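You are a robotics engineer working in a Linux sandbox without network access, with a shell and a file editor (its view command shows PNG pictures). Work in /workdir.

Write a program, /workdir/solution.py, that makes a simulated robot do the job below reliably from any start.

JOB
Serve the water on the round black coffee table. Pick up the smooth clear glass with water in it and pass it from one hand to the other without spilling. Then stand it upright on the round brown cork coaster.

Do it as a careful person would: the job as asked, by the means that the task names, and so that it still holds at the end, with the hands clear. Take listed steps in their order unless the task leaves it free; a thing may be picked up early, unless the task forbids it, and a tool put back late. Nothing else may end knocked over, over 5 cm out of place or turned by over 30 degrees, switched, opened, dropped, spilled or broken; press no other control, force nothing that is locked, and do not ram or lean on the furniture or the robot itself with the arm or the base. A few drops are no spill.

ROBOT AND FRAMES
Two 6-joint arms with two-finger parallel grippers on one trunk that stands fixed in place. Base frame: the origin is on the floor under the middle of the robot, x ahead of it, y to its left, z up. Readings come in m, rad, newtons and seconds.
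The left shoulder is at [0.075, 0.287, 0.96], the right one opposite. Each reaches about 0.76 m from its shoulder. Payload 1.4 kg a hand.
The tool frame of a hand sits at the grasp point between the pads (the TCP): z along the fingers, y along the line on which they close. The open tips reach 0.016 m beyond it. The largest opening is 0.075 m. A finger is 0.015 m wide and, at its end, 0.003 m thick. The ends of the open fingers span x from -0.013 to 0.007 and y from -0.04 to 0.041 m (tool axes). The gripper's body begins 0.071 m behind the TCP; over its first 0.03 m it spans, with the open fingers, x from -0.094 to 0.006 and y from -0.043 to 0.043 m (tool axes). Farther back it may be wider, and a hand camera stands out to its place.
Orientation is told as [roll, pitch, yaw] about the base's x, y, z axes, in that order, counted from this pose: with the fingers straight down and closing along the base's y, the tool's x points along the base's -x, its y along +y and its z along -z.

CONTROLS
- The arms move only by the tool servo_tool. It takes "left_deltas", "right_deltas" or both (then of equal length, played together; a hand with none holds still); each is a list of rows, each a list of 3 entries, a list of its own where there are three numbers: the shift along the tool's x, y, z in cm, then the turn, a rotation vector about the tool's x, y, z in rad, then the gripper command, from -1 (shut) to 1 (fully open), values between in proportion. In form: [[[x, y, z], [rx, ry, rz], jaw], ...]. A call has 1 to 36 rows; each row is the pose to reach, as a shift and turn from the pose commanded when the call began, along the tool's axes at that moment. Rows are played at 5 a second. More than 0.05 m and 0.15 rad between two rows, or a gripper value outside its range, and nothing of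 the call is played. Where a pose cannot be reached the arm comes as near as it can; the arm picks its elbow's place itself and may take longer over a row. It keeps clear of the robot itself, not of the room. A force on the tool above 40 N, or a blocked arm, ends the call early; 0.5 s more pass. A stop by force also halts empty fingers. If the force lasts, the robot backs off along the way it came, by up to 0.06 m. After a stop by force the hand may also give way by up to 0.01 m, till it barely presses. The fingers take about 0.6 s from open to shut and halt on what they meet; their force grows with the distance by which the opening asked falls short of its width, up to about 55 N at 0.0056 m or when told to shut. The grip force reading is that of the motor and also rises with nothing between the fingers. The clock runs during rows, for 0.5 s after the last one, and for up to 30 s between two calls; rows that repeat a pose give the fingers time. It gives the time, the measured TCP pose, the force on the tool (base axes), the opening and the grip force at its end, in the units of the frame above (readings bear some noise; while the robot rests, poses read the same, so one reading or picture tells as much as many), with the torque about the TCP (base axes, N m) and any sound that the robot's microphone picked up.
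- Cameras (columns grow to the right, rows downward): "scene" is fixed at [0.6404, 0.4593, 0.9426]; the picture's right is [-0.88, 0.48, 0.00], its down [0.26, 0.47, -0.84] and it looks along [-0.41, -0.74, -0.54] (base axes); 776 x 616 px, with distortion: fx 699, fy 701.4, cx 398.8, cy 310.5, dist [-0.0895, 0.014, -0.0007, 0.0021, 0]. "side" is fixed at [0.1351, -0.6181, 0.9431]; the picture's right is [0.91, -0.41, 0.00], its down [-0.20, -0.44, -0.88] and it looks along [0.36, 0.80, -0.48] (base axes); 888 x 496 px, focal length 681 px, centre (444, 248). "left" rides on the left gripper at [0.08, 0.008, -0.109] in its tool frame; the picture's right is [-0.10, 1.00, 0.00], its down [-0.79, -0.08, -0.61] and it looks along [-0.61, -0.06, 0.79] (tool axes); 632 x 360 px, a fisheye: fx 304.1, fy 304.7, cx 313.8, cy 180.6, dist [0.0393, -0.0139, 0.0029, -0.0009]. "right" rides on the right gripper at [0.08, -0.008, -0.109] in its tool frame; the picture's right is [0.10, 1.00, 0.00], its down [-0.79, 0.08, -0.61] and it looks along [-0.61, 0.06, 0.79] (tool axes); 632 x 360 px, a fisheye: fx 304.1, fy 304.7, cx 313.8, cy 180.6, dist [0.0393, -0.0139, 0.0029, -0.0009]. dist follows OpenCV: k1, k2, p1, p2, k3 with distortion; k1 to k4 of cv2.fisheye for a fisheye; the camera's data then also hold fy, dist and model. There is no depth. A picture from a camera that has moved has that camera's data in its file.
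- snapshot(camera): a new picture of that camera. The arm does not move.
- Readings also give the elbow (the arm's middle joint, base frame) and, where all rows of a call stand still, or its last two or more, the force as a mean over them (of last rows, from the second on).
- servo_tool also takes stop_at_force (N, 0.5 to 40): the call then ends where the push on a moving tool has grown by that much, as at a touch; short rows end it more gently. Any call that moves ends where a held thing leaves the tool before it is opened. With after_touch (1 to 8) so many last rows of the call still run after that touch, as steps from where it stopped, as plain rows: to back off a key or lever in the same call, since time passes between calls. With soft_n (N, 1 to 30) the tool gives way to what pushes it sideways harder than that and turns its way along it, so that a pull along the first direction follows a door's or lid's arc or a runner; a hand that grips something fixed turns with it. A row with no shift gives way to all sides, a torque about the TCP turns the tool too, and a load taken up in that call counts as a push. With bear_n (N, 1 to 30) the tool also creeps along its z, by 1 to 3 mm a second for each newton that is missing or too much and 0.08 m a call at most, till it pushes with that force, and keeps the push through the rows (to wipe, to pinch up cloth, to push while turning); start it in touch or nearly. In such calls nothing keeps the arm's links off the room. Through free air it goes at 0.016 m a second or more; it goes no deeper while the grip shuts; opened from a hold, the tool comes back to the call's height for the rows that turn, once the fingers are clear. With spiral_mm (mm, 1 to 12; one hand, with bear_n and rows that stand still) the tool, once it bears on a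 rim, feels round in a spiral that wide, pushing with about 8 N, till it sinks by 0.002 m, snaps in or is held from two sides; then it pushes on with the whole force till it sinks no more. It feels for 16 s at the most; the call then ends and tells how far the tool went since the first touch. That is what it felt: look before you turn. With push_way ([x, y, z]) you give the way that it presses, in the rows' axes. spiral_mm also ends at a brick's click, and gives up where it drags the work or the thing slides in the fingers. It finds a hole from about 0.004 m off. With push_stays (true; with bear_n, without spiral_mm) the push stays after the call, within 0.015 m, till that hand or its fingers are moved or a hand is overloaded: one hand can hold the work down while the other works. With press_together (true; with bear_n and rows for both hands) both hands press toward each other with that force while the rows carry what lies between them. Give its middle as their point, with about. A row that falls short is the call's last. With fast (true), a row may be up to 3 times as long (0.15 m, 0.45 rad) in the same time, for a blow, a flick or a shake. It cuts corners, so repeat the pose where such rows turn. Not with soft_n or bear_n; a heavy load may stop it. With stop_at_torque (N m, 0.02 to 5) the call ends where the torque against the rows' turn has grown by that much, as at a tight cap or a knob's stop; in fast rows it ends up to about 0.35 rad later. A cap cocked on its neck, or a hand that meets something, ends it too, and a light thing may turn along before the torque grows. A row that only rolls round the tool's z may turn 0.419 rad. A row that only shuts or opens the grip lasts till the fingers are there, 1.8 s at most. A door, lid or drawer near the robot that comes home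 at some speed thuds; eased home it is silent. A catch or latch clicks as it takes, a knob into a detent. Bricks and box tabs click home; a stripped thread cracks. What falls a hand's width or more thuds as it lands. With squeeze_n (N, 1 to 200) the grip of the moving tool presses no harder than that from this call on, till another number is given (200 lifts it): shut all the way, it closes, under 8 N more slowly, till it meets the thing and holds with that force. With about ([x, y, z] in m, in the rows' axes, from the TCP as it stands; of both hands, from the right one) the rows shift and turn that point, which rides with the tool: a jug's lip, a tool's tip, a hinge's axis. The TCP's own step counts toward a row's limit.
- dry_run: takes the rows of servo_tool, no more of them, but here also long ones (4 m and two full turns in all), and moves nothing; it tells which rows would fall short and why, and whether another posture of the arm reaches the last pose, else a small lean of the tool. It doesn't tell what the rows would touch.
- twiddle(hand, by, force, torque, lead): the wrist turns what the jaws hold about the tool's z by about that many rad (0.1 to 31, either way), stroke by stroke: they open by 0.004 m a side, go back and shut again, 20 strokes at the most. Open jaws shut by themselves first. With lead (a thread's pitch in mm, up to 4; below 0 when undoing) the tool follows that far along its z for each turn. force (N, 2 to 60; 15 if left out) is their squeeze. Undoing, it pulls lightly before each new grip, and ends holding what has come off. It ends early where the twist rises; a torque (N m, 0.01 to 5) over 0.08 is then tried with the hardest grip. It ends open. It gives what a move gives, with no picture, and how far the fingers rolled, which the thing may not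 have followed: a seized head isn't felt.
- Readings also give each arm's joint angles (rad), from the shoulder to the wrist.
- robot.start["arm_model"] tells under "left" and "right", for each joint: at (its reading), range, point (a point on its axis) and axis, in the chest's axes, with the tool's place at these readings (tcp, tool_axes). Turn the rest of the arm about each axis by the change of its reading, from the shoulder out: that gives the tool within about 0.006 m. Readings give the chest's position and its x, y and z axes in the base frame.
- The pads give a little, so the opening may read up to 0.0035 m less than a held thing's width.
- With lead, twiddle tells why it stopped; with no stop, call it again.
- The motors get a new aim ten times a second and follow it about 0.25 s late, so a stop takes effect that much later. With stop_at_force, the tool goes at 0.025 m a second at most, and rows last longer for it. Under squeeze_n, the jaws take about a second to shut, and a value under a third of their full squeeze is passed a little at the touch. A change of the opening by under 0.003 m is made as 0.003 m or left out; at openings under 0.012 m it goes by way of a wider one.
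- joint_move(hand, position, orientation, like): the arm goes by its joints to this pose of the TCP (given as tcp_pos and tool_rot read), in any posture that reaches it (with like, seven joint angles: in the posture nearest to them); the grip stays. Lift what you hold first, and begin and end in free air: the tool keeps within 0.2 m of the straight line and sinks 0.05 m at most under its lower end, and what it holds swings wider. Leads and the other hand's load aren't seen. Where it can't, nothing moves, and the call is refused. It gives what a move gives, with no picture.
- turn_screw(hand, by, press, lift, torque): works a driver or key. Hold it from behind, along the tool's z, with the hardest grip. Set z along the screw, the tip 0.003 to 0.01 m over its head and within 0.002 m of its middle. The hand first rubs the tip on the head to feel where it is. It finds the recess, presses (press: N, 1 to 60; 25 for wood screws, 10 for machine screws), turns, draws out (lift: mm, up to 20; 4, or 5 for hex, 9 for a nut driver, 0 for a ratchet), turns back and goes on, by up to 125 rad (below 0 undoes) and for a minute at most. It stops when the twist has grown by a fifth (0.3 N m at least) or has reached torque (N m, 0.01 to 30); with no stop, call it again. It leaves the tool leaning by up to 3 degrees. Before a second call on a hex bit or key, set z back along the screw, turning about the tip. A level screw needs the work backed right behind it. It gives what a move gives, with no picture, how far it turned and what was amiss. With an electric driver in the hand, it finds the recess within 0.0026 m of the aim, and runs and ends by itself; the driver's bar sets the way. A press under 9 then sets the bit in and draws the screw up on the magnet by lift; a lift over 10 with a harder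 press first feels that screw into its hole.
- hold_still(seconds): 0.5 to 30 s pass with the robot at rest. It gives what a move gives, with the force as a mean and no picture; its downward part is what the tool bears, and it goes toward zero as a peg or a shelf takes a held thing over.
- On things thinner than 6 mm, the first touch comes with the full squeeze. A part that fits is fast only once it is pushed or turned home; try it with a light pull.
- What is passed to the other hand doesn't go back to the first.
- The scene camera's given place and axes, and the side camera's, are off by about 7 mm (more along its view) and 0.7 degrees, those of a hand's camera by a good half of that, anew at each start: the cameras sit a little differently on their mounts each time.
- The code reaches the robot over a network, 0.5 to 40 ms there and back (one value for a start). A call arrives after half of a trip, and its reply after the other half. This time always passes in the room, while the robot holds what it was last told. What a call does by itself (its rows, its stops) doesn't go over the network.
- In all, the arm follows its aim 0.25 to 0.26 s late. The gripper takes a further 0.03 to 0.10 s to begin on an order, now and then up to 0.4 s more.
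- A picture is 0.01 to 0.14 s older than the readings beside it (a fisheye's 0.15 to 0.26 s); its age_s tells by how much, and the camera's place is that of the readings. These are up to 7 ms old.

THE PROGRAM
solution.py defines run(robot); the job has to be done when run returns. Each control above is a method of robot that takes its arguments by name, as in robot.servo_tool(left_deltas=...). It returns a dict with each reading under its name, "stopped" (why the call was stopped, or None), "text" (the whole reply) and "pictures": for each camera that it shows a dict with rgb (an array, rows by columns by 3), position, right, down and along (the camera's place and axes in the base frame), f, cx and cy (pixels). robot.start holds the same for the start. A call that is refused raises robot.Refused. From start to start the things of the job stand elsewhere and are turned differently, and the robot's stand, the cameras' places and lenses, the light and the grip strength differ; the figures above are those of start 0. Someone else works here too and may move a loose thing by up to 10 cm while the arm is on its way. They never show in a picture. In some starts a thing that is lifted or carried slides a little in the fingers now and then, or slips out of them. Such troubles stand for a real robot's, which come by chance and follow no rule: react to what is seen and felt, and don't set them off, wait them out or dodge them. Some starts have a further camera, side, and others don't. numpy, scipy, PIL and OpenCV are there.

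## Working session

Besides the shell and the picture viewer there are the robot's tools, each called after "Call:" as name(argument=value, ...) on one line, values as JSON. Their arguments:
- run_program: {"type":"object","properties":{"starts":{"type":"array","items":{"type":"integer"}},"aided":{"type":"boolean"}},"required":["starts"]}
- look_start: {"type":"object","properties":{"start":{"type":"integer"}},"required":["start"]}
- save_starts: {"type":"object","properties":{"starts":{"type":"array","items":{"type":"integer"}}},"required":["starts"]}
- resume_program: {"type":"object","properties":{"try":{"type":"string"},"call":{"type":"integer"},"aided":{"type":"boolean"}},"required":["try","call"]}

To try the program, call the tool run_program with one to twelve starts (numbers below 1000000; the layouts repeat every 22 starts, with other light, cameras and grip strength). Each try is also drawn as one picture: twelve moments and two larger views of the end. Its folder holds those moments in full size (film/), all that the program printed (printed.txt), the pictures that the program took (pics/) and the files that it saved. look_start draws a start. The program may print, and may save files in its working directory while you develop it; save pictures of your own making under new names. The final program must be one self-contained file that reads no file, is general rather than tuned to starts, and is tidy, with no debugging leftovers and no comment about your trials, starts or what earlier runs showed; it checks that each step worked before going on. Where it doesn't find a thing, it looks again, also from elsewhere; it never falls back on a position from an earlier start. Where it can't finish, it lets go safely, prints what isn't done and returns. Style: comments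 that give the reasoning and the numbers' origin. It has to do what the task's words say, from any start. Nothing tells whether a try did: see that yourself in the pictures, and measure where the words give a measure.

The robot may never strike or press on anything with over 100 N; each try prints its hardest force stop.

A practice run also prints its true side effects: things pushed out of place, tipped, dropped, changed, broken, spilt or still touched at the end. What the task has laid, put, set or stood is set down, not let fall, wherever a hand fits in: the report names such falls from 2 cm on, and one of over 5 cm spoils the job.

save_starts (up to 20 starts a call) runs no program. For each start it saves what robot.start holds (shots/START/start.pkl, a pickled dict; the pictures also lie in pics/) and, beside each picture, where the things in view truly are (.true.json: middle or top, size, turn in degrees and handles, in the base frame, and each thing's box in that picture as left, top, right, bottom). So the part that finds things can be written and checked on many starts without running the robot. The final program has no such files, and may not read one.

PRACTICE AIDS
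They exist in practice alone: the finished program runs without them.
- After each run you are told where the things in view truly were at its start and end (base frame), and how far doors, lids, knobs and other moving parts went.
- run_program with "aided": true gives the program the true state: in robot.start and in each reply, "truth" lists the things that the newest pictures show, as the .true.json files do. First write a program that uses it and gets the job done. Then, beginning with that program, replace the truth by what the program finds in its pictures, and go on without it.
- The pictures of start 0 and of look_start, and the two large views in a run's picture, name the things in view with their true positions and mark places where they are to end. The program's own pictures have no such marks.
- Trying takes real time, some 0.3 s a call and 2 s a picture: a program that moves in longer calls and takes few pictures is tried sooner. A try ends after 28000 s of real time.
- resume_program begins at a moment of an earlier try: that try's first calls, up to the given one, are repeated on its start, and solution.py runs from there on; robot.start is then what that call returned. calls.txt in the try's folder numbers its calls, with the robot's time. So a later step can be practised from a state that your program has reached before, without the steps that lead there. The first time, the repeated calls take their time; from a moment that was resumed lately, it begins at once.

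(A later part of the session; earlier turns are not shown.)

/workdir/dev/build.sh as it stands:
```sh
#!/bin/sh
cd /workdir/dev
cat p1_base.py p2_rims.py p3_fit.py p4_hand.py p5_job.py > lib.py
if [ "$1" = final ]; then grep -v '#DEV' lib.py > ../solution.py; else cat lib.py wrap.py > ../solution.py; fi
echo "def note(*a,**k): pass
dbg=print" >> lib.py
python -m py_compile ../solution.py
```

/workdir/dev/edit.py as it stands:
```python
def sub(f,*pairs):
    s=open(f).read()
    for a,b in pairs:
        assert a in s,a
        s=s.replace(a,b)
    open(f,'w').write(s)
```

```bash
cd /workdir/dev && cat p3_fit.py p4_hand.py
```

```text
# --------------------------------------------------------------------------------------- the pose of the glass

# The measured outline of the clear glass: depth under the rim, radius.
PROFILE = np.array([(0.0, 0.0362), (0.012, GLASS_RADIUS), (0.03, GLASS_RADIUS), (0.068, 0.0345), (0.1, 0.0315),
                    (0.116, FOOT_RADIUS)])


def outline_fields(view):
    """Directions across edges and across thin lines, as doubled angles. Glass is faint, so contrast counts little."""
    image = blurred(np.log(view.rgb + 20), 1.0)
    down, right = np.gradient(image, axis=(0, 1))
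    edges = np.dstack([(right ** 2 - down ** 2).sum(-1), (2 * right * down).sum(-1)])
    edges /= np.linalg.norm(edges, axis=-1, keepdims=True) + 0.001
    # The rim is lighter than a dark background and darker than a light one: take its distance from the median.
    lines = np.abs(image - np.log(cv2.medianBlur(view.data["rgb"], 13) + np.float32(20))).sum(-1)
    return edges, ridge_field(blurred(lines, 1.3), 0.006)


def agreement(view, field, lines):
    """How well each line in space runs along the field's edges, from -1 to 1."""
    pixels = view.project(lines)
    x, y = np.moveaxis(unit(np.diff(pixels, axis=1)), -1, 0)
    middles = (pixels[:, 1:] + pixels[:, :-1]) / 2
    found = sample(field, middles)
    return ((found[..., 0] * (y * y - x * x) - found[..., 1] * 2 * x * y) * view.inside(middles)).mean(1)


def glass_lines(eye, rims, axes):
    """For many poses of the glass: its rim, its two side outlines and the front of its foot, as seen from `eye`."""
    rims, axes = rims[:, None], axes[:, None]
    height = np.sum((eye - rims) * axes, -1, keepdims=True)
    toward = eye - rims - height * axes
    distance = np.linalg.norm(toward, axis=-1, keepdims=True)
    toward = toward / distance
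    across = np.cross(axes, toward)

    def at(depth, radius, angle):
        return rims - depth * axes + radius * (np.cos(angle) * toward + np.sin(angle) * across)

    depths = np.linspace(0.002, 0.112, 15)[:, None]
    radii = np.interp(depths, *PROFILE.T)
    taper = -np.gradient(radii, depths[:, 0], axis=0)
    grazing = np.arccos(np.clip((radii + taper * (height + depths)) / distance, -1, 1))
    return (at(0.0, RIM_RADIUS, np.linspace(-np.pi, np.pi, 41)[:, None]), at(depths, radii, grazing),
            at(depths, radii, -grazing), at(*PROFILE[-1], np.linspace(-1.1, 1.1, 9)[:, None]))


def fit_glass(views, rim, frame, low, high):
    """The middle of the rim, the axis and the score (1 at best) of the pose that fits the pictures best.

    `low` and `high` bound the rim's shift along the frame's three axes, then the axis's lean toward its x and y.
    The search is by differential evolution on ever sharper pictures, since reflections make many false peaks.
    """
    def poses(guesses):
        return rim + guesses[..., :3] @ frame.T, unit(np.insert(guesses[..., 3:], 2, 1.0, axis=-1)) @ frame.T

    def score(guesses, fields):
        total = 0.0
        for view, (edges, ridges) in zip(views, fields):
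            ring, one_wall, other_wall, foot = glass_lines(view.position, *poses(guesses))
            total += (0.5 * agreement(view, ridges, ring) + 0.2 * agreement(view, edges, one_wall)  # by their lengths
                      + 0.2 * agreement(view, edges, other_wall) + 0.1 * agreement(view, edges, foot))
        return total / len(views)

    rng = np.random.default_rng(0)
    sharp = [outline_fields(view) for view in views]
    guesses = rng.uniform(low, high, (3000, 5))
    for blur, count in ((3.5, 200), (2.0, 100), (0.8, 50)):
        fields = [[blurred(field, blur) for field in pair] for pair in sharp]
        scores = score(guesses, fields)
        best = np.argsort(-scores)[:count]
        guesses, scores = guesses[best], scores[best]
        for _ in range(15):
            one, other = guesses[rng.integers(count, size=(2, count))]
            leaders = guesses[np.argsort(-scores)[rng.integers(count // 5, size=count)]]
            bred = np.clip(guesses + rng.uniform(0.2, 0.9, (count, 1)) * (leaders - guesses + one - other), low, high)
            bred_scores = score(bred, fields)
            guesses[bred_scores > scores] = bred[bred_scores > scores]
            scores = np.maximum(bred_scores, scores)
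    return *poses(guesses[scores.argmax()]), scores.max()


# -------------------------------------------------------------------------------------------------------- grips

FULL_OPENING = 0.075


@dataclass(frozen=True, eq=False)
class Stance:
    """How a hand stands to the upright glass: x along the hand's heading, z up, from the middle of the foot."""
    offset: np.ndarray             # of the TCP
    tool: np.ndarray               # the tool's axes
    way_out: tuple = ()            # two shifts: just clear of the glass, and higher than all rims
    opening: float = FULL_OPENING  # on the way in and out
    shut: float = 0.0              # the opening to ask for in order to grip
    widths: tuple = ()             # between these readings of the opening, the fingers have the glass
    leeway: tuple = ()             # the bounds of how it can then sit in them, as fit_glass takes them

    def pose(self, foot, heading, shift=0.0):
        spin = turn(np.multiply.outer(heading, UP))
        return foot + spin @ (self.offset + shift), spin @ self.tool

    def glass(self, tcp, tool):
        """The other way round: the foot of the glass and the stance's axes, for a hand in this pose."""
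        frame = tool @ self.tool.T
        return tcp - frame @ self.offset, frame


# Round the glass where its wall is upright, above the centre of its weight. At a lean of 70 degrees the camera
# under the hand clears the table by 2 cm, and the gripper's body leaves the far half of the rim free. Asking for
# 60 mm gives the full squeeze, yet fingers that lose the glass cannot snap shut on its rim and tip it. Between
# the pads the glass can swing, and slide down till its rim leaves them; across, the leeway is the arm's error.
SIDE_GRIP = Stance(np.array([-0.005, 0.0, 0.078]), tool_axes(0.0, np.radians(70)),
                   way_out=((-0.045, 0.0, 0.0), (-0.08, 0.0, 0.12)), shut=0.06, widths=(0.064, 0.0745),
                   leeway=((-0.022, -0.014, -0.055, -0.2, -0.09), (0.012, 0.014, 0.008, 0.26, 0.09)))


def rim_pinch(side, lean):
    """One finger inside the glass's left or right wall and one outside; `lean` is in degrees.

    With the TCP 22 mm under the rim the pads lie wholly on the wall and the tip stays above the water. The small
    shift along x keeps the slanted pads centred on the wall's curve. Across that curve they shut to about 7 mm,
    and they tilt the glass by a steady 0.1 rad.
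    """
    offset = np.array([0.0003 * (lean - 32), 0.032 * MIRROR[side], GLASS_HEIGHT - 0.022])
    seat = MIRROR[side] * np.array([0.0, 0.001, 0.0, 0.0, 0.095])
    return Stance(offset, tool_axes(0.0, np.radians(lean)),
                  way_out=((0.0, 0.0, 0.06), (-0.02, 0.0, 0.1)), opening=0.034, widths=(0.0012, 0.016),
                  leeway=(seat - (0.012, 0.003, 0.038, 0.15, 0.04), seat + (0.012, 0.003, 0.01, 0.15, 0.04)))


PINCHES = {side: [rim_pinch(side, lean) for lean in (25, 33, 42)] for side in SIDES}  # the steepest holds best

# From these the free hand's camera has the whole glass in view, with the hand well above every rim.
LOOKOUTS = [Stance(np.array([-distance, 0.0, 0.27]), tool_axes(0.0, np.radians(lean)))
            for distance, lean in ((0.22, 30), (0.16, 20), (0.28, 40))]


# --------------------------------------------------------------------------------------------- moving the arms

# Measured traits of the soft joints, from the shoulder to the wrist: how far (rad) each trails its command through
# friction, and how far it gives under the full glass for each metre of lever.
FRICTION = np.array([2.8, 10.0, 4.0, 3.5, 5.0, 4.5]) / 1000
SAG = np.repeat([0.038, 0.3], 3)
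WEIGHT_HEIGHT = 0.042  # the centre of the full glass's weight, over its foot

# Balls that enclose one half of a hand (x, y, z in the tool's axes and radius, in mm): a shut finger; then the
# gripper's body, the wrist and the camera.
FINGER_BALLS = np.array([(-3, 2, 8, 12), (-15, 7, -25, 22)]) / 1000
BODY_BALLS = np.array([(-15, 38, -60, 24), (-70, 38, -60, 24), (-44, 0, -100, 50), (-44, 0, -170, 55),
                       (40, 0, -122, 12), (86, 8, -117, 18)]) / 1000
FOREARM_RADIUS = 0.06
BEAM = ([-1.0, -1.0, 0.765], [0.165, 1.0, 0.885])  # the box round the shoulder beam that the robot keeps its arms off


class Setback(Exception):
    """A step did not work out."""


def clearance(centres, radii, obstacles):
    """The least gap between each set of balls and the obstacles."""
    return np.min([np.maximum(span(centres, top) - radius - 0.002, centres[..., 2] - top[2]) - radii
                   for top, radius, _ in obstacles], (0, 2))  # a wall reaches 2 mm beyond the middle of its rim


class Hand:
    """One arm. `joints` is what it reads, `aim` what it should read, and `command` what it is told to that end."""

    def __init__(self, camera, start):
        self.side, self.linkage = camera.name, camera.linkage
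        self.shoulder = self.linkage.points[0]
        self.joints = self.aim = self.command = read_joints(start, self.side)
        self.lead = self.trim = np.zeros(6)  # added to the aim against friction, and against what error remains
        self.jaw = FULL_OPENING              # the opening asked for
        self.load = 0.0                      # the share of the glass's weight that the hand bears
        self.grip = self.hold = None         # its stance to the glass: as meant, and as last seen
        self.held_back_at = []

    def pose(self):
        return self.linkage.forward(self.joints)[:2]

    def aimed_pose(self):
        return self.linkage.forward(self.aim)[:2]

    def own(self, views):
        return [view for view in views if view.camera.name == self.side]

    def astray(self):
        """Whether the tool is twice as far off its aim as sag, friction and the other hand's pull can account for."""
        (tcp, tool), (aimed_tcp, aimed_tool) = self.pose(), self.aimed_pose()
        return np.linalg.norm(tcp - aimed_tcp) > 0.045 or np.linalg.norm(rotvec(tool @ aimed_tool.T)) > 0.25

    def glass(self):
        """Foot and axis of the held glass, and the hand's heading."""
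        foot, frame = self.hold.glass(*self.pose())
        return foot, frame[:, 2], bearing(frame[:, 0])

    def saw_glass(self, rim, axis):
        tcp, tool = self.pose()
        ahead = unit(np.cross(tool[:, 1], axis))
        frame = np.array([ahead, np.cross(axis, ahead), axis])
        self.hold = replace(self.hold, offset=frame @ (tcp - rim) + GLASS_HEIGHT * UP, tool=frame @ tool)

    def carrying(self):
        """The stance to the held glass's foot in which the hand keeps the lean it gripped with."""
        return replace(self.grip, offset=self.grip.tool @ self.hold.tool.T @ self.hold.offset)

    def sag(self):
        """How much more the joints have to be told in order to bear the glass."""
        if not self.hold:
            return 0.0
        _, tool, jacobian = self.linkage.forward(self.aim)
        weight_at = tool @ self.hold.tool.T @ (WEIGHT_HEIGHT * UP - self.hold.offset)
        return SAG * (np.r_[UP, np.cross(weight_at, UP)] @ jacobian)

    def rows(self, path, load):
        """Rows for servo_tool that take the aim along a path of joint readings while the load changes evenly."""
        commands = []
        for joints, share in zip(path, np.linspace(self.load, load, len(path) + 1)[1:]):
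            self.lean_into(joints - self.aim)
            self.aim = joints
            commands.append(np.clip(joints + self.lead + self.trim + share * self.sag(), *self.linkage.ends))
        origin, axes = self.linkage.chain(self.command)[:2]
        tcps, tools = self.linkage.chain(np.array(commands))[:2]
        self.command, self.load = commands[-1], load
        return [[shift.tolist(), spin.tolist(), 2 * self.jaw / FULL_OPENING - 1]
                for shift, spin in zip(100 * (tcps - origin) @ axes, rotvec(axes.T @ tools))]

    def lean_into(self, motion):
        """Friction turns round as soon as a joint does; the gain of 10 only softens that jump."""
        self.lead = np.clip(self.lead + 10 * motion, -FRICTION, FRICTION)

    def correct(self):
        """Make up for the joints' miss, unless it is under 1 mm at arm's length; never by enough to press hard."""
        miss = self.aim - self.joints
        miss *= np.abs(miss) > 0.0015
        self.trim = np.clip(self.trim + miss, -0.04, 0.04)
        self.lean_into(miss)

    def slacken(self):
        """Aim at where the arm is, so that it pushes on nothing."""
        self.aim, self.lead, self.trim = self.joints, np.zeros(6), np.zeros(6)

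    def start_afresh(self, was_stopped):
        """Go on from where a call broke off. After a stop, the robot has made the measured pose its command."""
        self.slacken()
        self.command = self.joints + (0.0 if was_stopped else self.load * self.sag())

    def ease(self, tcps, tools, opening, obstacles):
        """A mark for each pose: below 0 it cannot be taken, and 1 leaves room to spare.

        That is 0.12 rad to the joints' ends, 3 cm to the obstacles and the shoulder beam, and 0.4 rad to any
        posture in which the arm was held back before.
        """
        joints, room = self.linkage.inverse(tcps, tools, self.linkage.home)
        elbow, wrist = self.linkage.chain(joints)[3][2:4]
        forearm = np.linspace(elbow, wrist, 5, axis=1)
        balls = np.r_[FINGER_BALLS + [0, opening / 2, 0, 0], BODY_BALLS]
        balls = np.r_[balls, balls * [1, -1, 1, 1]]
        centres = np.concatenate([tcps[:, None] + balls[:, :3] @ tools.mT, forearm], 1)
        radii = np.r_[balls[:, 3], [FOREARM_RADIUS] * 5]
        off_beam = (np.linalg.norm(centres - np.clip(centres, *BEAM), axis=-1) - radii).min(1)
        marks = [room / 0.12, clearance(centres, radii, obstacles) / 0.03, off_beam / 0.03]
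        marks += [(np.abs(joints - posture).max(1) - 0.1) / 0.3 for posture in self.held_back_at]
        return np.minimum(np.min(marks, 0), 1.0)


class Body:
    """All calls to the robot, in true poses."""

    def __init__(self, robot):
        self.robot, self.reading = robot, robot.start
        self.cameras = {name: Camera(robot.start, name) for name in robot.start["pictures"]}
        self.hands = [Hand(self.cameras[side], robot.start) for side in SIDES]

    def other(self, hand):
        return next(other for other in self.hands if other is not hand)

    def read(self, reading):
        self.reading = reading
        for hand in self.hands:
            hand.joints = read_joints(reading, hand.side)
        note('state', **{h.side: dict(cmd=h.command, aim=h.aim, err=self.cameras[h.side].error.copy(), load=h.load, trim=h.trim, hold=h.hold and (h.hold.offset, h.hold.tool)) for h in self.hands})  #DEV

    def opening(self, hand):
        return self.reading[f"{hand.side}_gripper_width"]

    def holds(self, hand):
        low, high = hand.grip.widths
        return low < self.opening(hand) < high

    def send(self, paths, loads=None):
        """Play each hand's path of joint readings. Return why the robot stopped, and the hands that fell short."""
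        rows = {f"{hand.side}_deltas": hand.rows(path, loads[hand] if loads else hand.load)
                for hand, path in paths.items()}
        try:
            self.read(self.robot.servo_tool(**rows))
        except self.robot.Refused:
            stopped, short = None, list(paths)
        else:
            stopped = self.reading["stopped"]
            short = [hand for hand in paths
                     if hand.astray() or f"{hand.side} hand out of reach" in self.reading["text"]]
        for hand in self.hands if stopped else short:  # a stop is felt by the resting hand too
            hand.start_afresh(stopped)
        return stopped, short

    def play(self, paths, loads=None):
        origins = {hand: hand.aim for hand in paths}
        stopped, short = self.send(paths, loads)
        if stopped:
            raise Setback(stopped)
        if short:
            for hand in short:
                hand.held_back_at.append(hand.joints)
            # At the limit hardly any move is allowed, but the way back is known to be free.
            self.send({hand: np.linspace(hand.aim, origins[hand], len(paths[hand]))[1:] for hand in paths})
            raise Setback(f"the {short[0].side} arm did not get where it was sent")

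    def move(self, goals, speed):
        """Take each hand in a straight line to its (TCP, tool axes), easing in and out so that no water slops."""
        lines = {}
        for hand, (tcp, tool) in goals.items():
            here, here_tool = hand.aimed_pose()
            lines[hand] = here, here_tool, tcp - here, rotvec(tool @ here_tool.T)
        # A turn counts by the way of the wrist, 0.2 m off. There are 5 rows a second, 36 to a call, and the easing
        # curve's top speed is 1.5 times its mean. The last row repeats the goal.
        length = max(max(np.linalg.norm(shift), 0.2 * np.linalg.norm(spin)) for _, _, shift, spin in lines.values())
        count = min(35, 2 + int(1.5 * 5 * length / speed))
        share = np.minimum(1, np.arange(1, count + 2) / count)[:, None]
        share = share * share * (3 - 2 * share)
        self.play({hand: hand.linkage.inverse(here + share * shift, turn(share * spin) @ tool, hand.aim)[0]
                   for hand, (here, tool, shift, spin) in lines.items()})

    def stay(self, hands, rows, loads=None):
        self.play({hand: [hand.aim] * rows for hand in hands}, loads)

    def settle(self, hand):
        for _ in range(2):
            hand.correct()
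            self.stay([hand], 2)

    def set_jaw(self, hand, jaw):
        hand.jaw = jaw
        self.stay([hand], 4)  # the fingers take 0.6 s, and may begin 0.5 s late

    def shift_weight(self, loads):
        """Let the hands take up or give off the glass's weight within a second, so that no arm drops or jumps."""
        self.stay(loads, 5, loads)

    def look(self, names=None):
        self.read(self.robot.hold_still(seconds=0.5))  # a picture is up to 0.26 s older than the readings
        note('look', errs={c: self.cameras[c].error.copy() for c in self.cameras})  #DEV
        return [View(self.cameras[name], self.robot.snapshot(camera=name)["pictures"][name], self.reading)
                for name in names or self.cameras]
```

```bash
cd /workdir/dev && cat p5_job.py; cat wrap.py
```

```text
# ------------------------------------------------------------------------------------------------------ the job

TRAVEL, CARRY, CREEP = 0.13, 0.06, 0.025  # top speeds (m/s): in free air, with the water, and close to a touch
GAP = 0.04         # under the carried glass: well clear of the table, and low enough to land upright from
LOW_GAP = 0.025    # near the coaster: what its thickness, the glass's lean and the error in height call for
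HIGH_GAP = 0.15    # over every rim, where no way leads between the vessels
MAX_SLIDE = 0.012  # half the depth of the pinch, and about the room between the two hands at the pass
ON_COASTER = COASTER_RADIUS - FOOT_RADIUS - 0.006  # the whole foot is on the cork, with 6 mm for the measurement
OFF_COASTER = COASTER_RADIUS + FOOT_RADIUS + 0.016  # the foot is clear of it, even if it falls from a moving hand
SURE = 0.25        # the least votes or score to believe in: half of what a thing in plain view gets
FEASIBLE = -0.1    # the least mark to go ahead with; the balls overstate the hand by about that much (3 mm)
ROUNDS = 20        # of looking and acting; without a setback the job takes two

HEADINGS = np.radians(np.arange(-140, 141, 5))
TRUNK = Vessel(np.array([0.0, 0.0, 0.9]), 0.1, 1.0)  # the robot's column, as an obstacle

# Poses from which a hand's camera has most of the table in view, and that differ in every joint, as calibrating
# needs: degrees round the table toward the hand's own side, distance from its middle, height, degrees of lean.
SURVEY = [(35, 0.24, 0.77, 0), (80, 0.2, 0.73, 15), (60, 0.2, 0.7, 35), (30, 0.24, 0.67, 30)]


class Job:
    def __init__(self, robot):
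        self.body = Body(robot)
        self.table = find_table([View(self.body.cameras[name], data, robot.start)
                                 for name, data in robot.start["pictures"].items()])
        self.coaster = None
        self.foot = self.axis = None  # of the glass, when it last stood
        self.refuge = None            # the last bare spot that the carried glass was over
        self.obstacles = [TRUNK]
        self.giver = self.receiver = None
        self.calibrated = self.passed = self.placed = False
        self.viewpoints = itertools.cycle([(0, 0.0), (15, 0.02), (8, -0.015)])  # each survey looks from elsewhere

    # Looking

    def survey(self):
        """Look the table over with both hands, and find the coaster, the glass and all that stands in the way."""
        body, views = self.body, []
        if not self.calibrated:
            for camera in body.cameras.values():
                camera.error[:] = 0.0
        # Within these bounds the wrists keep off the shoulder beam and all poses are in reach.
        middle = np.clip(self.table, [0.56, -0.04, 0.0], [0.6, 0.04, 0.0])
        swing, rise = next(self.viewpoints)
        for angle, distance, height, lean in SURVEY:
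            goals = {}
            for hand in body.hands:
                heading = bearing(middle) - MIRROR[hand.side] * np.radians(angle + swing)
                tcp = middle - distance * level(heading) + (height + rise) * UP
                goals[hand], hand.jaw = (tcp, tool_axes(heading, np.radians(lean))), FULL_OPENING
            body.move(goals, TRAVEL)
            views += body.look(SIDES if views else None)
        if not self.calibrated:
            # Before calibrating, edges may lie 40 px off (6 degrees); the large table draws them in first.
            self.table = find_table(views)
            discs = [(self.table, TABLE_RADIUS, False)]
            calibrate(views, discs, (40, 20))
            discs.append((find_coaster(views, self.table, blur=0.009)[0], COASTER_RADIUS, True))
            calibrate(views, discs, (16, 8, 4, 3))
        self.calibrated = False  # a calibration is kept only if all pictures then agree on the things
        self.find_things(views)
        self.calibrated = True
        note('found', g=self.foot.copy(), C=self.coaster.copy(), T=self.table.copy(), obstacles=[tuple(o) for o in self.obstacles])  #DEV

    def find_things(self, views):
        self.coaster, votes = find_coaster(views, self.table)
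        dbg('coaster', self.coaster.round(3), votes.round(2))  #DEV
        if votes < SURE:
            raise Setback("the coaster was not found")
        vessels = find_vessels(views, self.table)
        dbg([(r, t.round(3).tolist(), round(float(s), 2)) for t, r, s in vessels])  #DEV
        glass = next((vessel for vessel in vessels if vessel.radius == RIM_RADIUS), None)
        if not glass:
            raise Setback("the clear glass was not found standing on the table")
        # What was seen before and is not seen now may only be hidden, so it stays an obstacle.
        self.obstacles = [vessel for vessel in distinct(vessels + self.obstacles) if vessel is not glass]
        self.foot = self.ground(glass.top)
        self.locate(views)

    def ground(self, point):
        return at_height(point, COASTER_TOP if span(point, self.coaster) < COASTER_RADIUS else TABLE_TOP)

    def held_over(self, spot):
        """Where to hold the glass's foot. Lower near the coaster, since a fall on its edge can flick it away."""
        return at_height(spot, TABLE_TOP + (GAP if span(spot, self.coaster) > OFF_COASTER else LOW_GAP))

    def bare(self, spot):
        """Whether the glass could stand here on the table itself, with a centimetre to spare."""
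        return (span(spot, self.coaster) > OFF_COASTER and span(spot, self.table) < TABLE_RADIUS - FOOT_RADIUS - 0.01
                and all(span(spot, top) > radius + GLASS_RADIUS + 0.01 for top, radius, _ in self.obstacles))

    def bare_spots(self, middle):
        """Such spots within 18 cm of a place."""
        return list(filter(self.bare, plane_grid(at_height(middle, TABLE_TOP), 0.175, 0.035).reshape(-1, 3)))

    def locate(self, views):
        """Measure the standing glass anew. With one side on the coaster's edge it may lean by up to 10 degrees."""
        window = np.array([0.025, 0.025, 0.008, 0.175, 0.175])
        rim, self.axis, score = fit_glass(views, self.foot + GLASS_HEIGHT * UP, np.eye(3), -window, window)
        dbg('standing', (1000 * (rim - GLASS_HEIGHT * UP - self.foot)).round(1), np.degrees(self.axis[:2]).round(1), round(score, 2))  #DEV
        if score < SURE or span(rim, self.foot) > window[0] / 2:
            raise Setback("the glass is no longer where it was seen")
        self.foot = self.ground(rim)

    def line_up(self, hand, views):
        """Let the gripping hand's own camera say where the glass is across the fingers: no arm error enters that."""
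        seen, window = np.r_[0, 0, 0, self.axis[:2]], np.array([0.01, 0.01, 0.005, 0.05, 0.05])
        rim = self.foot + GLASS_HEIGHT * UP
        rim, axis, _ = fit_glass(hand.own(views), rim, np.eye(3), seen - window, seen + window)
        between_pads = rim - (GLASS_HEIGHT - SIDE_GRIP.offset[2]) * axis
        across = level(bearing(hand.pose()[1][:, 1]))
        dbg('sideways', (1000 * (between_pads - self.foot) @ across).round(1))  #DEV
        self.foot = self.foot + (between_pads - self.foot) @ across * across

    def check_surroundings(self, views, glass):
        """Follow the coaster while it can be seen, and stop if a vessel stands near the glass where none did."""
        coaster, votes = find_coaster(views, self.table)
        dbg('   coaster', (1000 * (coaster - self.coaster)).round(), votes.round(2))  #DEV
        if votes > SURE:
            self.coaster = coaster
        for vessel in find_vessels(views, self.table):
            near = 0.06 < span(vessel.top, glass) < 0.25  # not the glass itself, and within a hand's length of it
            if near and vessel.votes > SURE and all(span(vessel.top, top) > 0.02 for top, _, _ in self.obstacles):
                self.obstacles.insert(0, vessel)
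                raise Setback("something on the table has been moved")

    def measure(self, hand, views):
        """Find how the glass sits in the fingers; return how far it has slid (stance axes)."""
        if hand.grip is not SIDE_GRIP:  # a pinching hand hides the rim from all cameras but its own
            views = hand.own(views)
        foot, frame = hand.grip.glass(*hand.pose())
        meant = foot + GLASS_HEIGHT * frame[:, 2]
        rim, axis, _ = fit_glass(views, meant, frame, *hand.grip.leeway)
        hand.saw_glass(rim, axis)
        if self.bare(rim):
            self.refuge = self.ground(rim)
        dbg('watch', hand.side, (1000 * (rim - meant) @ frame).round(1), np.degrees(rotvec(hand.hold.tool @ hand.grip.tool.T)).round(1), round(_, 2), 'gap %.0f' % (1000 * (hand.glass()[0][2] - TABLE_TOP)))  #DEV
        return (rim - meant) @ frame

    def watch(self, hand):
        """Check that the hand still has the glass where it gripped it, and that nothing has come into its way."""
        views = self.body.look()
        for holder in self.body.hands:
            if holder.grip and not self.body.holds(holder):
                raise Setback(f"the glass slipped out of the {holder.side} hand")
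        ahead, _, up = self.measure(hand, views)
        # Deeper in the fingers the glass is held as well as before, but the other hand can no longer come in.
        if -up > MAX_SLIDE or (-ahead > MAX_SLIDE and not self.receiver.hold):
            raise Setback(f"the glass has slid in the {hand.side} hand")
        self.check_surroundings(views, hand.glass()[0])

    # Planning

    def rate(self, hand, stances, foot, headings):
        """For each heading, the best of the stances and its mark, the ways in and out included."""
        marks = np.array([np.min([hand.ease(*stance.pose(foot, headings, shift), stance.opening, self.obstacles)
                                  for shift in (0.0, *stance.way_out)], 0) for stance in stances])
        marks = np.minimum(marks, marks / (1 + 3 * np.arange(len(stances))[:, None]))  # later ones are stopgaps
        # A straight wrist is best. A hand that points outward has its forearm in the other arm's way.
        inward = -MIRROR[hand.side] * wrapped(headings - bearing(foot - hand.shoulder))
        return [stances[i] for i in marks.argmax(0)], marks.max(0) - np.where(inward > 0, 0.1, 3.0) * inward ** 2

    def choose(self, hand, stances, foot, headings=HEADINGS):
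        """The best stance and heading for a glass at `foot`, and their mark."""
        best, marks = self.rate(hand, stances, foot, headings)
        index = marks.argmax()
        return best[index], headings[index], marks[index]

    def heading_at(self, hand, spot):
        """The heading with which the hand can set its glass down on the spot, turning it no more than it must."""
        marks = self.rate(hand, [hand.hold], spot, HEADINGS)[1]
        return HEADINGS[np.argmax(marks - 0.3 * np.abs(HEADINGS - hand.glass()[2]))]

    def watcher_goal(self, busy, foot, heading):
        """Where the free hand looks on from: on its own side, and far enough round for a second line of sight."""
        hand, foot = self.body.other(busy), at_height(foot, TABLE_TOP)
        headings = heading - MIRROR[hand.side] * np.radians(np.arange(80, 181, 5))
        stance, heading, _ = self.choose(hand, LOOKOUTS, foot, headings)
        return {hand: stance.pose(foot, heading)}

    def plan_pass(self):
        """Where the glass's foot is held for the pass, the giver's heading there, and the receiver's pinch."""
        def worth(spot):
            """Short ways are better, above all for the pinch, which is the weaker hold.

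            A fall does least harm away from the edges of coaster and table. A spot that keeps the giver off both
            wins over the coaster itself as long as it leaves the arms about half as much room.
            """
            off_edges = (span(np.linspace(self.foot, spot), self.coaster).min() > OFF_COASTER
                         and span(spot, self.table) < TABLE_RADIUS - 2 * FOOT_RADIUS)
            return np.exp(-span(spot, self.coaster) / 0.05 - span(spot, self.foot) / 0.15) * (1 if off_edges else 0.1)

        pinch = self.choose(self.receiver, PINCHES[self.receiver.side], self.coaster)[0]
        square = MIRROR[self.giver.side] * np.pi / 2
        best, plan = FEASIBLE, None
        for spot in sorted([self.coaster, *self.bare_spots(self.coaster)], key=worth, reverse=True):
            if worth(spot) < best:
                break
            held = at_height(spot, TABLE_TOP + GAP)
            marks = np.min([self.rate(self.giver, [SIDE_GRIP], held, HEADINGS)[1],
                            self.rate(self.receiver, [pinch], held, HEADINGS + square)[1],
                            self.rate(self.receiver, [pinch], spot, HEADINGS + square)[1]], 0)
            mark = min(marks.max(), worth(spot) * marks.max())
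            if mark > best:
                best, plan = mark, (held, HEADINGS[marks.argmax()], pinch)
        if not plan:
            raise Setback("there is no room for both hands")
        dbg('pass', round(best, 2), plan[0].round(3), np.degrees(plan[1]).round(), np.degrees(np.arccos(-pinch.tool[2, 2])).round())  #DEV
        return plan

    def route(self, hand, goal, heading):
        """Stops (foot, heading) on the way to the goal: straight if there is room, else in a bow, else over the top."""
        foot, _, first_heading = hand.glass()
        # A stop at least every 8 cm, and every 5 cm toward the coaster: a glass that has slid down would push it
        # along. The first and the last stop only change the height.
        legs = 1 + int(span(foot, goal) / (0.08 if self.bare(goal) else 0.056))
        shares = np.minimum(np.arange(legs + 2) / legs, 1.0)
        headings = first_heading + shares * wrapped(heading - first_heading)
        aside = unit(np.cross(UP, goal - foot))
        options = []
        for high, bow in itertools.product((False, True), (0.0, 0.02, -0.02, 0.05, -0.05, 0.1, -0.1)):
            feet = foot + shares[:, None] * (goal - foot) + (4 * bow * shares * (1 - shares))[:, None] * aside
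            by_coaster = span(feet, self.coaster).min() < OFF_COASTER
            feet[:-1, 2] = TABLE_TOP + (HIGH_GAP if high else LOW_GAP if by_coaster else GAP)
            poses = hand.carrying().pose(feet[1:], headings[1:])
            # Full marks for 2 cm between the glass and other vessels, and 4 cm from its middle to the table's edge.
            mark = min(hand.ease(*poses, hand.grip.opening, self.obstacles).min(),
                       clearance(feet[None, 1:] + GLASS_RADIUS * UP, GLASS_RADIUS, self.obstacles)[0] / 0.02,
                       (TABLE_RADIUS - span(feet[1:], self.table).max()) / 0.04)
            options.append((mark - 3 * abs(bow) - 0.8 * high - 0.3 * by_coaster, feet))
        return list(zip(max(options, key=lambda option: option[0])[1], headings))

    # Doing

    def pick_up(self, hand, stances):
        body = self.body
        grip, heading, mark = self.choose(hand, stances, self.foot)
        dbg('pick', hand.side, np.degrees(heading).round(), round(mark, 2), np.degrees(np.arccos(-grip.tool[2, 2])).round())  #DEV
        if mark < FEASIBLE:
            raise Setback(f"the {hand.side} hand cannot get at the glass")
        near, above = grip.way_out
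        hand.jaw = grip.opening
        body.move({hand: grip.pose(self.foot, heading, above), **self.watcher_goal(hand, self.foot, heading)}, TRAVEL)
        for shift in (np.mean(grip.way_out, 0), near):  # things may be moved at any time, so look before each leg
            views = body.look()
            self.locate(views)
            self.check_surroundings(views, self.foot)
            body.move({hand: grip.pose(self.foot, heading, shift)}, CARRY)
        body.settle(hand)
        views = body.look()
        self.locate(views)
        if grip is SIDE_GRIP:
            self.line_up(hand, views)
        body.move({hand: grip.pose(self.foot, heading, np.multiply(near, 0.8))}, CREEP)
        body.settle(hand)
        self.refuge, self.placed = self.foot, False
        self.close_on(hand, grip, self.foot, heading)
        body.shift_weight({hand: 1.0})
        # An arm that loses its load springs 1 cm outward. Lift inward, so that a glass that slips stays in reach.
        body.move({hand: grip.pose(self.held_over(self.foot), heading, (-0.012, 0.0, 0.0))}, CARRY)
        body.settle(hand)
        self.watch(hand)

    def pick_up_by_rim(self, hand):
        self.pick_up(hand, PINCHES[hand.side] + PINCHES[self.body.other(hand).side])

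    def close_on(self, hand, grip, foot, heading):
        hand.grip = hand.hold = grip
        self.body.move({hand: grip.pose(foot, heading)}, CREEP)
        self.body.set_jaw(hand, grip.shut)
        if not self.body.holds(hand):
            raise Setback(f"the {hand.side} hand did not get hold of the glass")

    def carry(self, hand, goal, last_heading):
        for foot, heading in self.route(hand, goal, last_heading):
            here, _, facing = hand.glass()
            if np.linalg.norm(foot - here) < 0.01 and abs(wrapped(heading - facing)) < 0.1:
                continue  # it is as good as there
            self.body.move({hand: hand.carrying().pose(foot, heading), **self.watcher_goal(hand, foot, heading)}, CARRY)
            self.watch(hand)

    def pass_over(self):
        body, giver, receiver = self.body, self.giver, self.receiver

        def under_rim():
            """The foot of an upright glass with the same rim: the pinch has to meet the rim, however it leans."""
            foot, axis, _ = giver.glass()
            return foot + GLASS_HEIGHT * (axis - UP)

        spot, heading, pinch = self.plan_pass()
        self.carry(giver, spot, heading)
        body.settle(giver)
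        heading += MIRROR[giver.side] * np.pi / 2  # square to the giver, the pinch lands on the far wall
        near, above = pinch.way_out
        receiver.jaw = pinch.opening
        body.move({receiver: pinch.pose(under_rim(), heading, above)}, TRAVEL)
        body.move({receiver: pinch.pose(under_rim(), heading, near)}, CARRY)
        body.settle(receiver)
        self.watch(giver)
        body.move({receiver: pinch.pose(under_rim(), heading, near)}, CREEP)
        self.close_on(receiver, pinch, under_rim(), heading)
        self.watch(receiver)  # the giver lets go only of a glass that is still in the air and deep in the pinch
        body.shift_weight({giver: 0.0, receiver: 1.0})
        self.release(giver)
        self.passed = body.holds(receiver)
        body.move(self.watcher_goal(receiver, spot, heading), TRAVEL)
        body.settle(receiver)
        self.watch(receiver)

    def serve(self):
        hand = self.receiver
        for _ in range(3):  # the coaster may be moved meanwhile
            foot, _, heading = hand.glass()
            if span(foot, self.coaster) > COASTER_RADIUS:
                heading = self.heading_at(hand, self.coaster)
            self.carry(hand, self.held_over(self.coaster), heading)
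            if span(hand.glass()[0], self.coaster) < COASTER_RADIUS / 2:
                self.set_down(hand, self.coaster)
                return
        raise Setback("the glass could not be brought over the coaster")

    def set_down(self, hand, spot):
        """Right the glass, stand it on the spot and let go."""
        body = self.body
        foot, _, heading = hand.glass()
        margin = 0.012  # three times the error in the foot's measured height
        if np.linalg.norm(foot - spot) > margin:
            height = max(foot[2], COASTER_TOP + margin)
            for stop in (at_height(foot, height), at_height(spot, height), spot + margin * UP):
                body.move({hand: hand.hold.pose(stop, heading)}, CREEP)
            body.settle(hand)
        body.move({hand: hand.hold.pose(spot, heading)}, CREEP)
        # Without its lift against the weight the arm would sink by 15 mm, so the glass is sure to stand after this.
        body.shift_weight({hand: 0.0})
        dbg('sunk', (1000 * (hand.pose()[0] - hand.aimed_pose()[0])).round(1))  #DEV
        self.placed = self.passed
        self.release(hand)

    def release(self, hand):
        """Open the fingers and leave by the way they came. Fingers that have shut on nothing go straight up."""
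        tcp, tool = hand.aimed_pose()
        spin = turn(hand.glass()[2] * UP)
        near, above = hand.grip.way_out
        hand.load = 0.0
        if self.body.opening(hand) < hand.grip.widths[0]:
            near = 0.05 * UP
        else:
            hand.slacken()  # an arm under strain would spring as the fingers open
            self.body.stay([hand], 2)
            self.body.set_jaw(hand, hand.grip.opening)
        self.body.move({hand: (tcp + spin @ near, tool)}, CREEP)
        hand.grip = hand.hold = None
        self.body.move({hand: (tcp + spin @ above, tool)}, TRAVEL)

    def resting_place(self, foot):
        """Where to stand a glass that cannot be carried on. Before the pass, the coaster is not yet its place."""
        if foot[2] < COASTER_TOP + 0.005:
            return self.ground(foot)  # it has slid all the way down, and what hold is left would not lift it
        return self.coaster if self.passed and span(foot, self.coaster) < OFF_COASTER else self.refuge

    def let_go(self):
        """From any state: put the glass down safely, and bring both hands up clear of the things on the table."""
        for hand in sorted(self.body.hands, key=lambda hand: hand.load):
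            tcp, tool = hand.aimed_pose()
            if hand.load and self.body.holds(hand):
                self.measure(hand, self.body.look())
                self.set_down(hand, self.resting_place(hand.glass()[0]))
            elif hand.hold:
                self.release(hand)
            elif tcp[2] < TABLE_TOP + 0.19:  # from 0.19 m on, even the camera of a leaning hand is above the rims
                self.body.move({hand: (at_height(tcp, TABLE_TOP + 0.2), tool)}, CARRY)

    def fetch(self, hand):
        """Bring the glass by its rim to a spot where the hand can get round it."""
        spots = self.bare_spots(self.foot)
        if not spots:
            raise Setback("there is no room to grip the glass from the side")
        spot = max(spots, key=lambda spot: self.choose(hand, [SIDE_GRIP], spot)[2] - 2 * span(spot, self.foot))
        dbg('fetch', spot)  #DEV
        self.pick_up_by_rim(hand)
        self.carry(hand, self.held_over(spot), self.heading_at(hand, spot))
        self.set_down(hand, spot)

    def go_on(self):
        """Do what is left of the job, from a glass that stands and has just been found."""
        if not self.giver:  # the glass goes from the hand on its side to the hand on the coaster's side
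            self.giver, self.receiver = sorted(
                self.body.hands, key=lambda hand: span(hand.shoulder, self.foot) - span(hand.shoulder, self.coaster))
        if self.passed:  # it must not go back to the first hand
            self.pick_up_by_rim(self.receiver)
            self.serve()
        elif self.choose(self.giver, [SIDE_GRIP], self.foot)[2] < FEASIBLE:
            self.fetch(self.giver)
        else:
            self.plan_pass()  # a glass that cannot be passed is not lifted
            self.pick_up(self.giver, [SIDE_GRIP])
            self.pass_over()
            self.serve()

    def served(self):
        """Whether the glass was set down after the pass, and is seen upright with its whole foot on the coaster."""
        return self.placed and span(self.foot, self.coaster) < ON_COASTER and self.axis[2] > np.cos(np.radians(5))


def run(robot):
    job = Job(robot)
    for _ in range(ROUNDS):
        try:
            job.let_go()
            job.survey()
            if job.served():
                print("Done: the glass was passed from hand to hand and stands on the coaster.")
                return
            job.go_on()
        except Setback as setback:
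            print(f"Setback: {setback}.")
    try:
        job.let_go()
    except Setback as setback:
        print(f"Not done: the hands are not clear, since {setback}.")
    if not job.passed:
        print("Not done: the glass was not passed from one hand to the other.")
    print("Not done: the glass has not been seen standing upright on the coaster after a pass.")


import pickle as _pickle, time as _time, traceback as _tb
_LOG = []
class _Robot:
    def __init__(s, r):
        s._r = r; s.start = r.start; s.Refused = r.Refused; _LOG.clear(); _LOG.append(('start', {}, r.start, ''))
    def __getattr__(s, name):
        def call(**kw):
            d = getattr(s._r, name)(**kw)
            _LOG.append((name, kw, d, '>'.join(f.name for f in _tb.extract_stack()[-8:-1])))
            return d
        return call
def note(tag, **kw): _LOG.append(('note', kw, {}, tag))
import builtins as _b, io as _io
def dbg(*a, **k):
    f = _io.StringIO(); _b.print(*a, **k, file=f); _LOG.append(('note', {'text': f.getvalue()}, {}, 'print'))
def print(*a, **k):
    dbg(*a, **k); _b.print(sum(x[0] != 'note' for x in _LOG) - 1, *a, **k)
_run = run
def run(robot):
    t = _time.process_time()
    try: _run(_Robot(robot))
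    finally:
        _pickle.dump(_LOG, open('log.pkl', 'wb'))
        print('cpu %.0f' % (_time.process_time() - t))
```

```bash
cd /workdir/dev && python - <<'E'
from edit import sub
sub('p5_job.py', ("With one side on the coaster's edge it may lean by up to 10 degrees.", "With one side on the coaster's edge it leans by some 10 degrees."))
E
./build.sh final && grep -n 'dbg\|note(\|#DEV\|pickle\|open(' ../solution.py; awk 'length>120' ../solution.py; wc ../solution.py; grep -n -i 'start [0-9]\|trial\|earlier\|try \|tries\|practice' ../solution.py; python -m pyflakes ../solution.py 2>&1 | head; cp ../solution.py /workdir/dev/final_a.py
```

```text
 1232  8250 64736 ../solution.py
python3.13: No module named pyflakes
```

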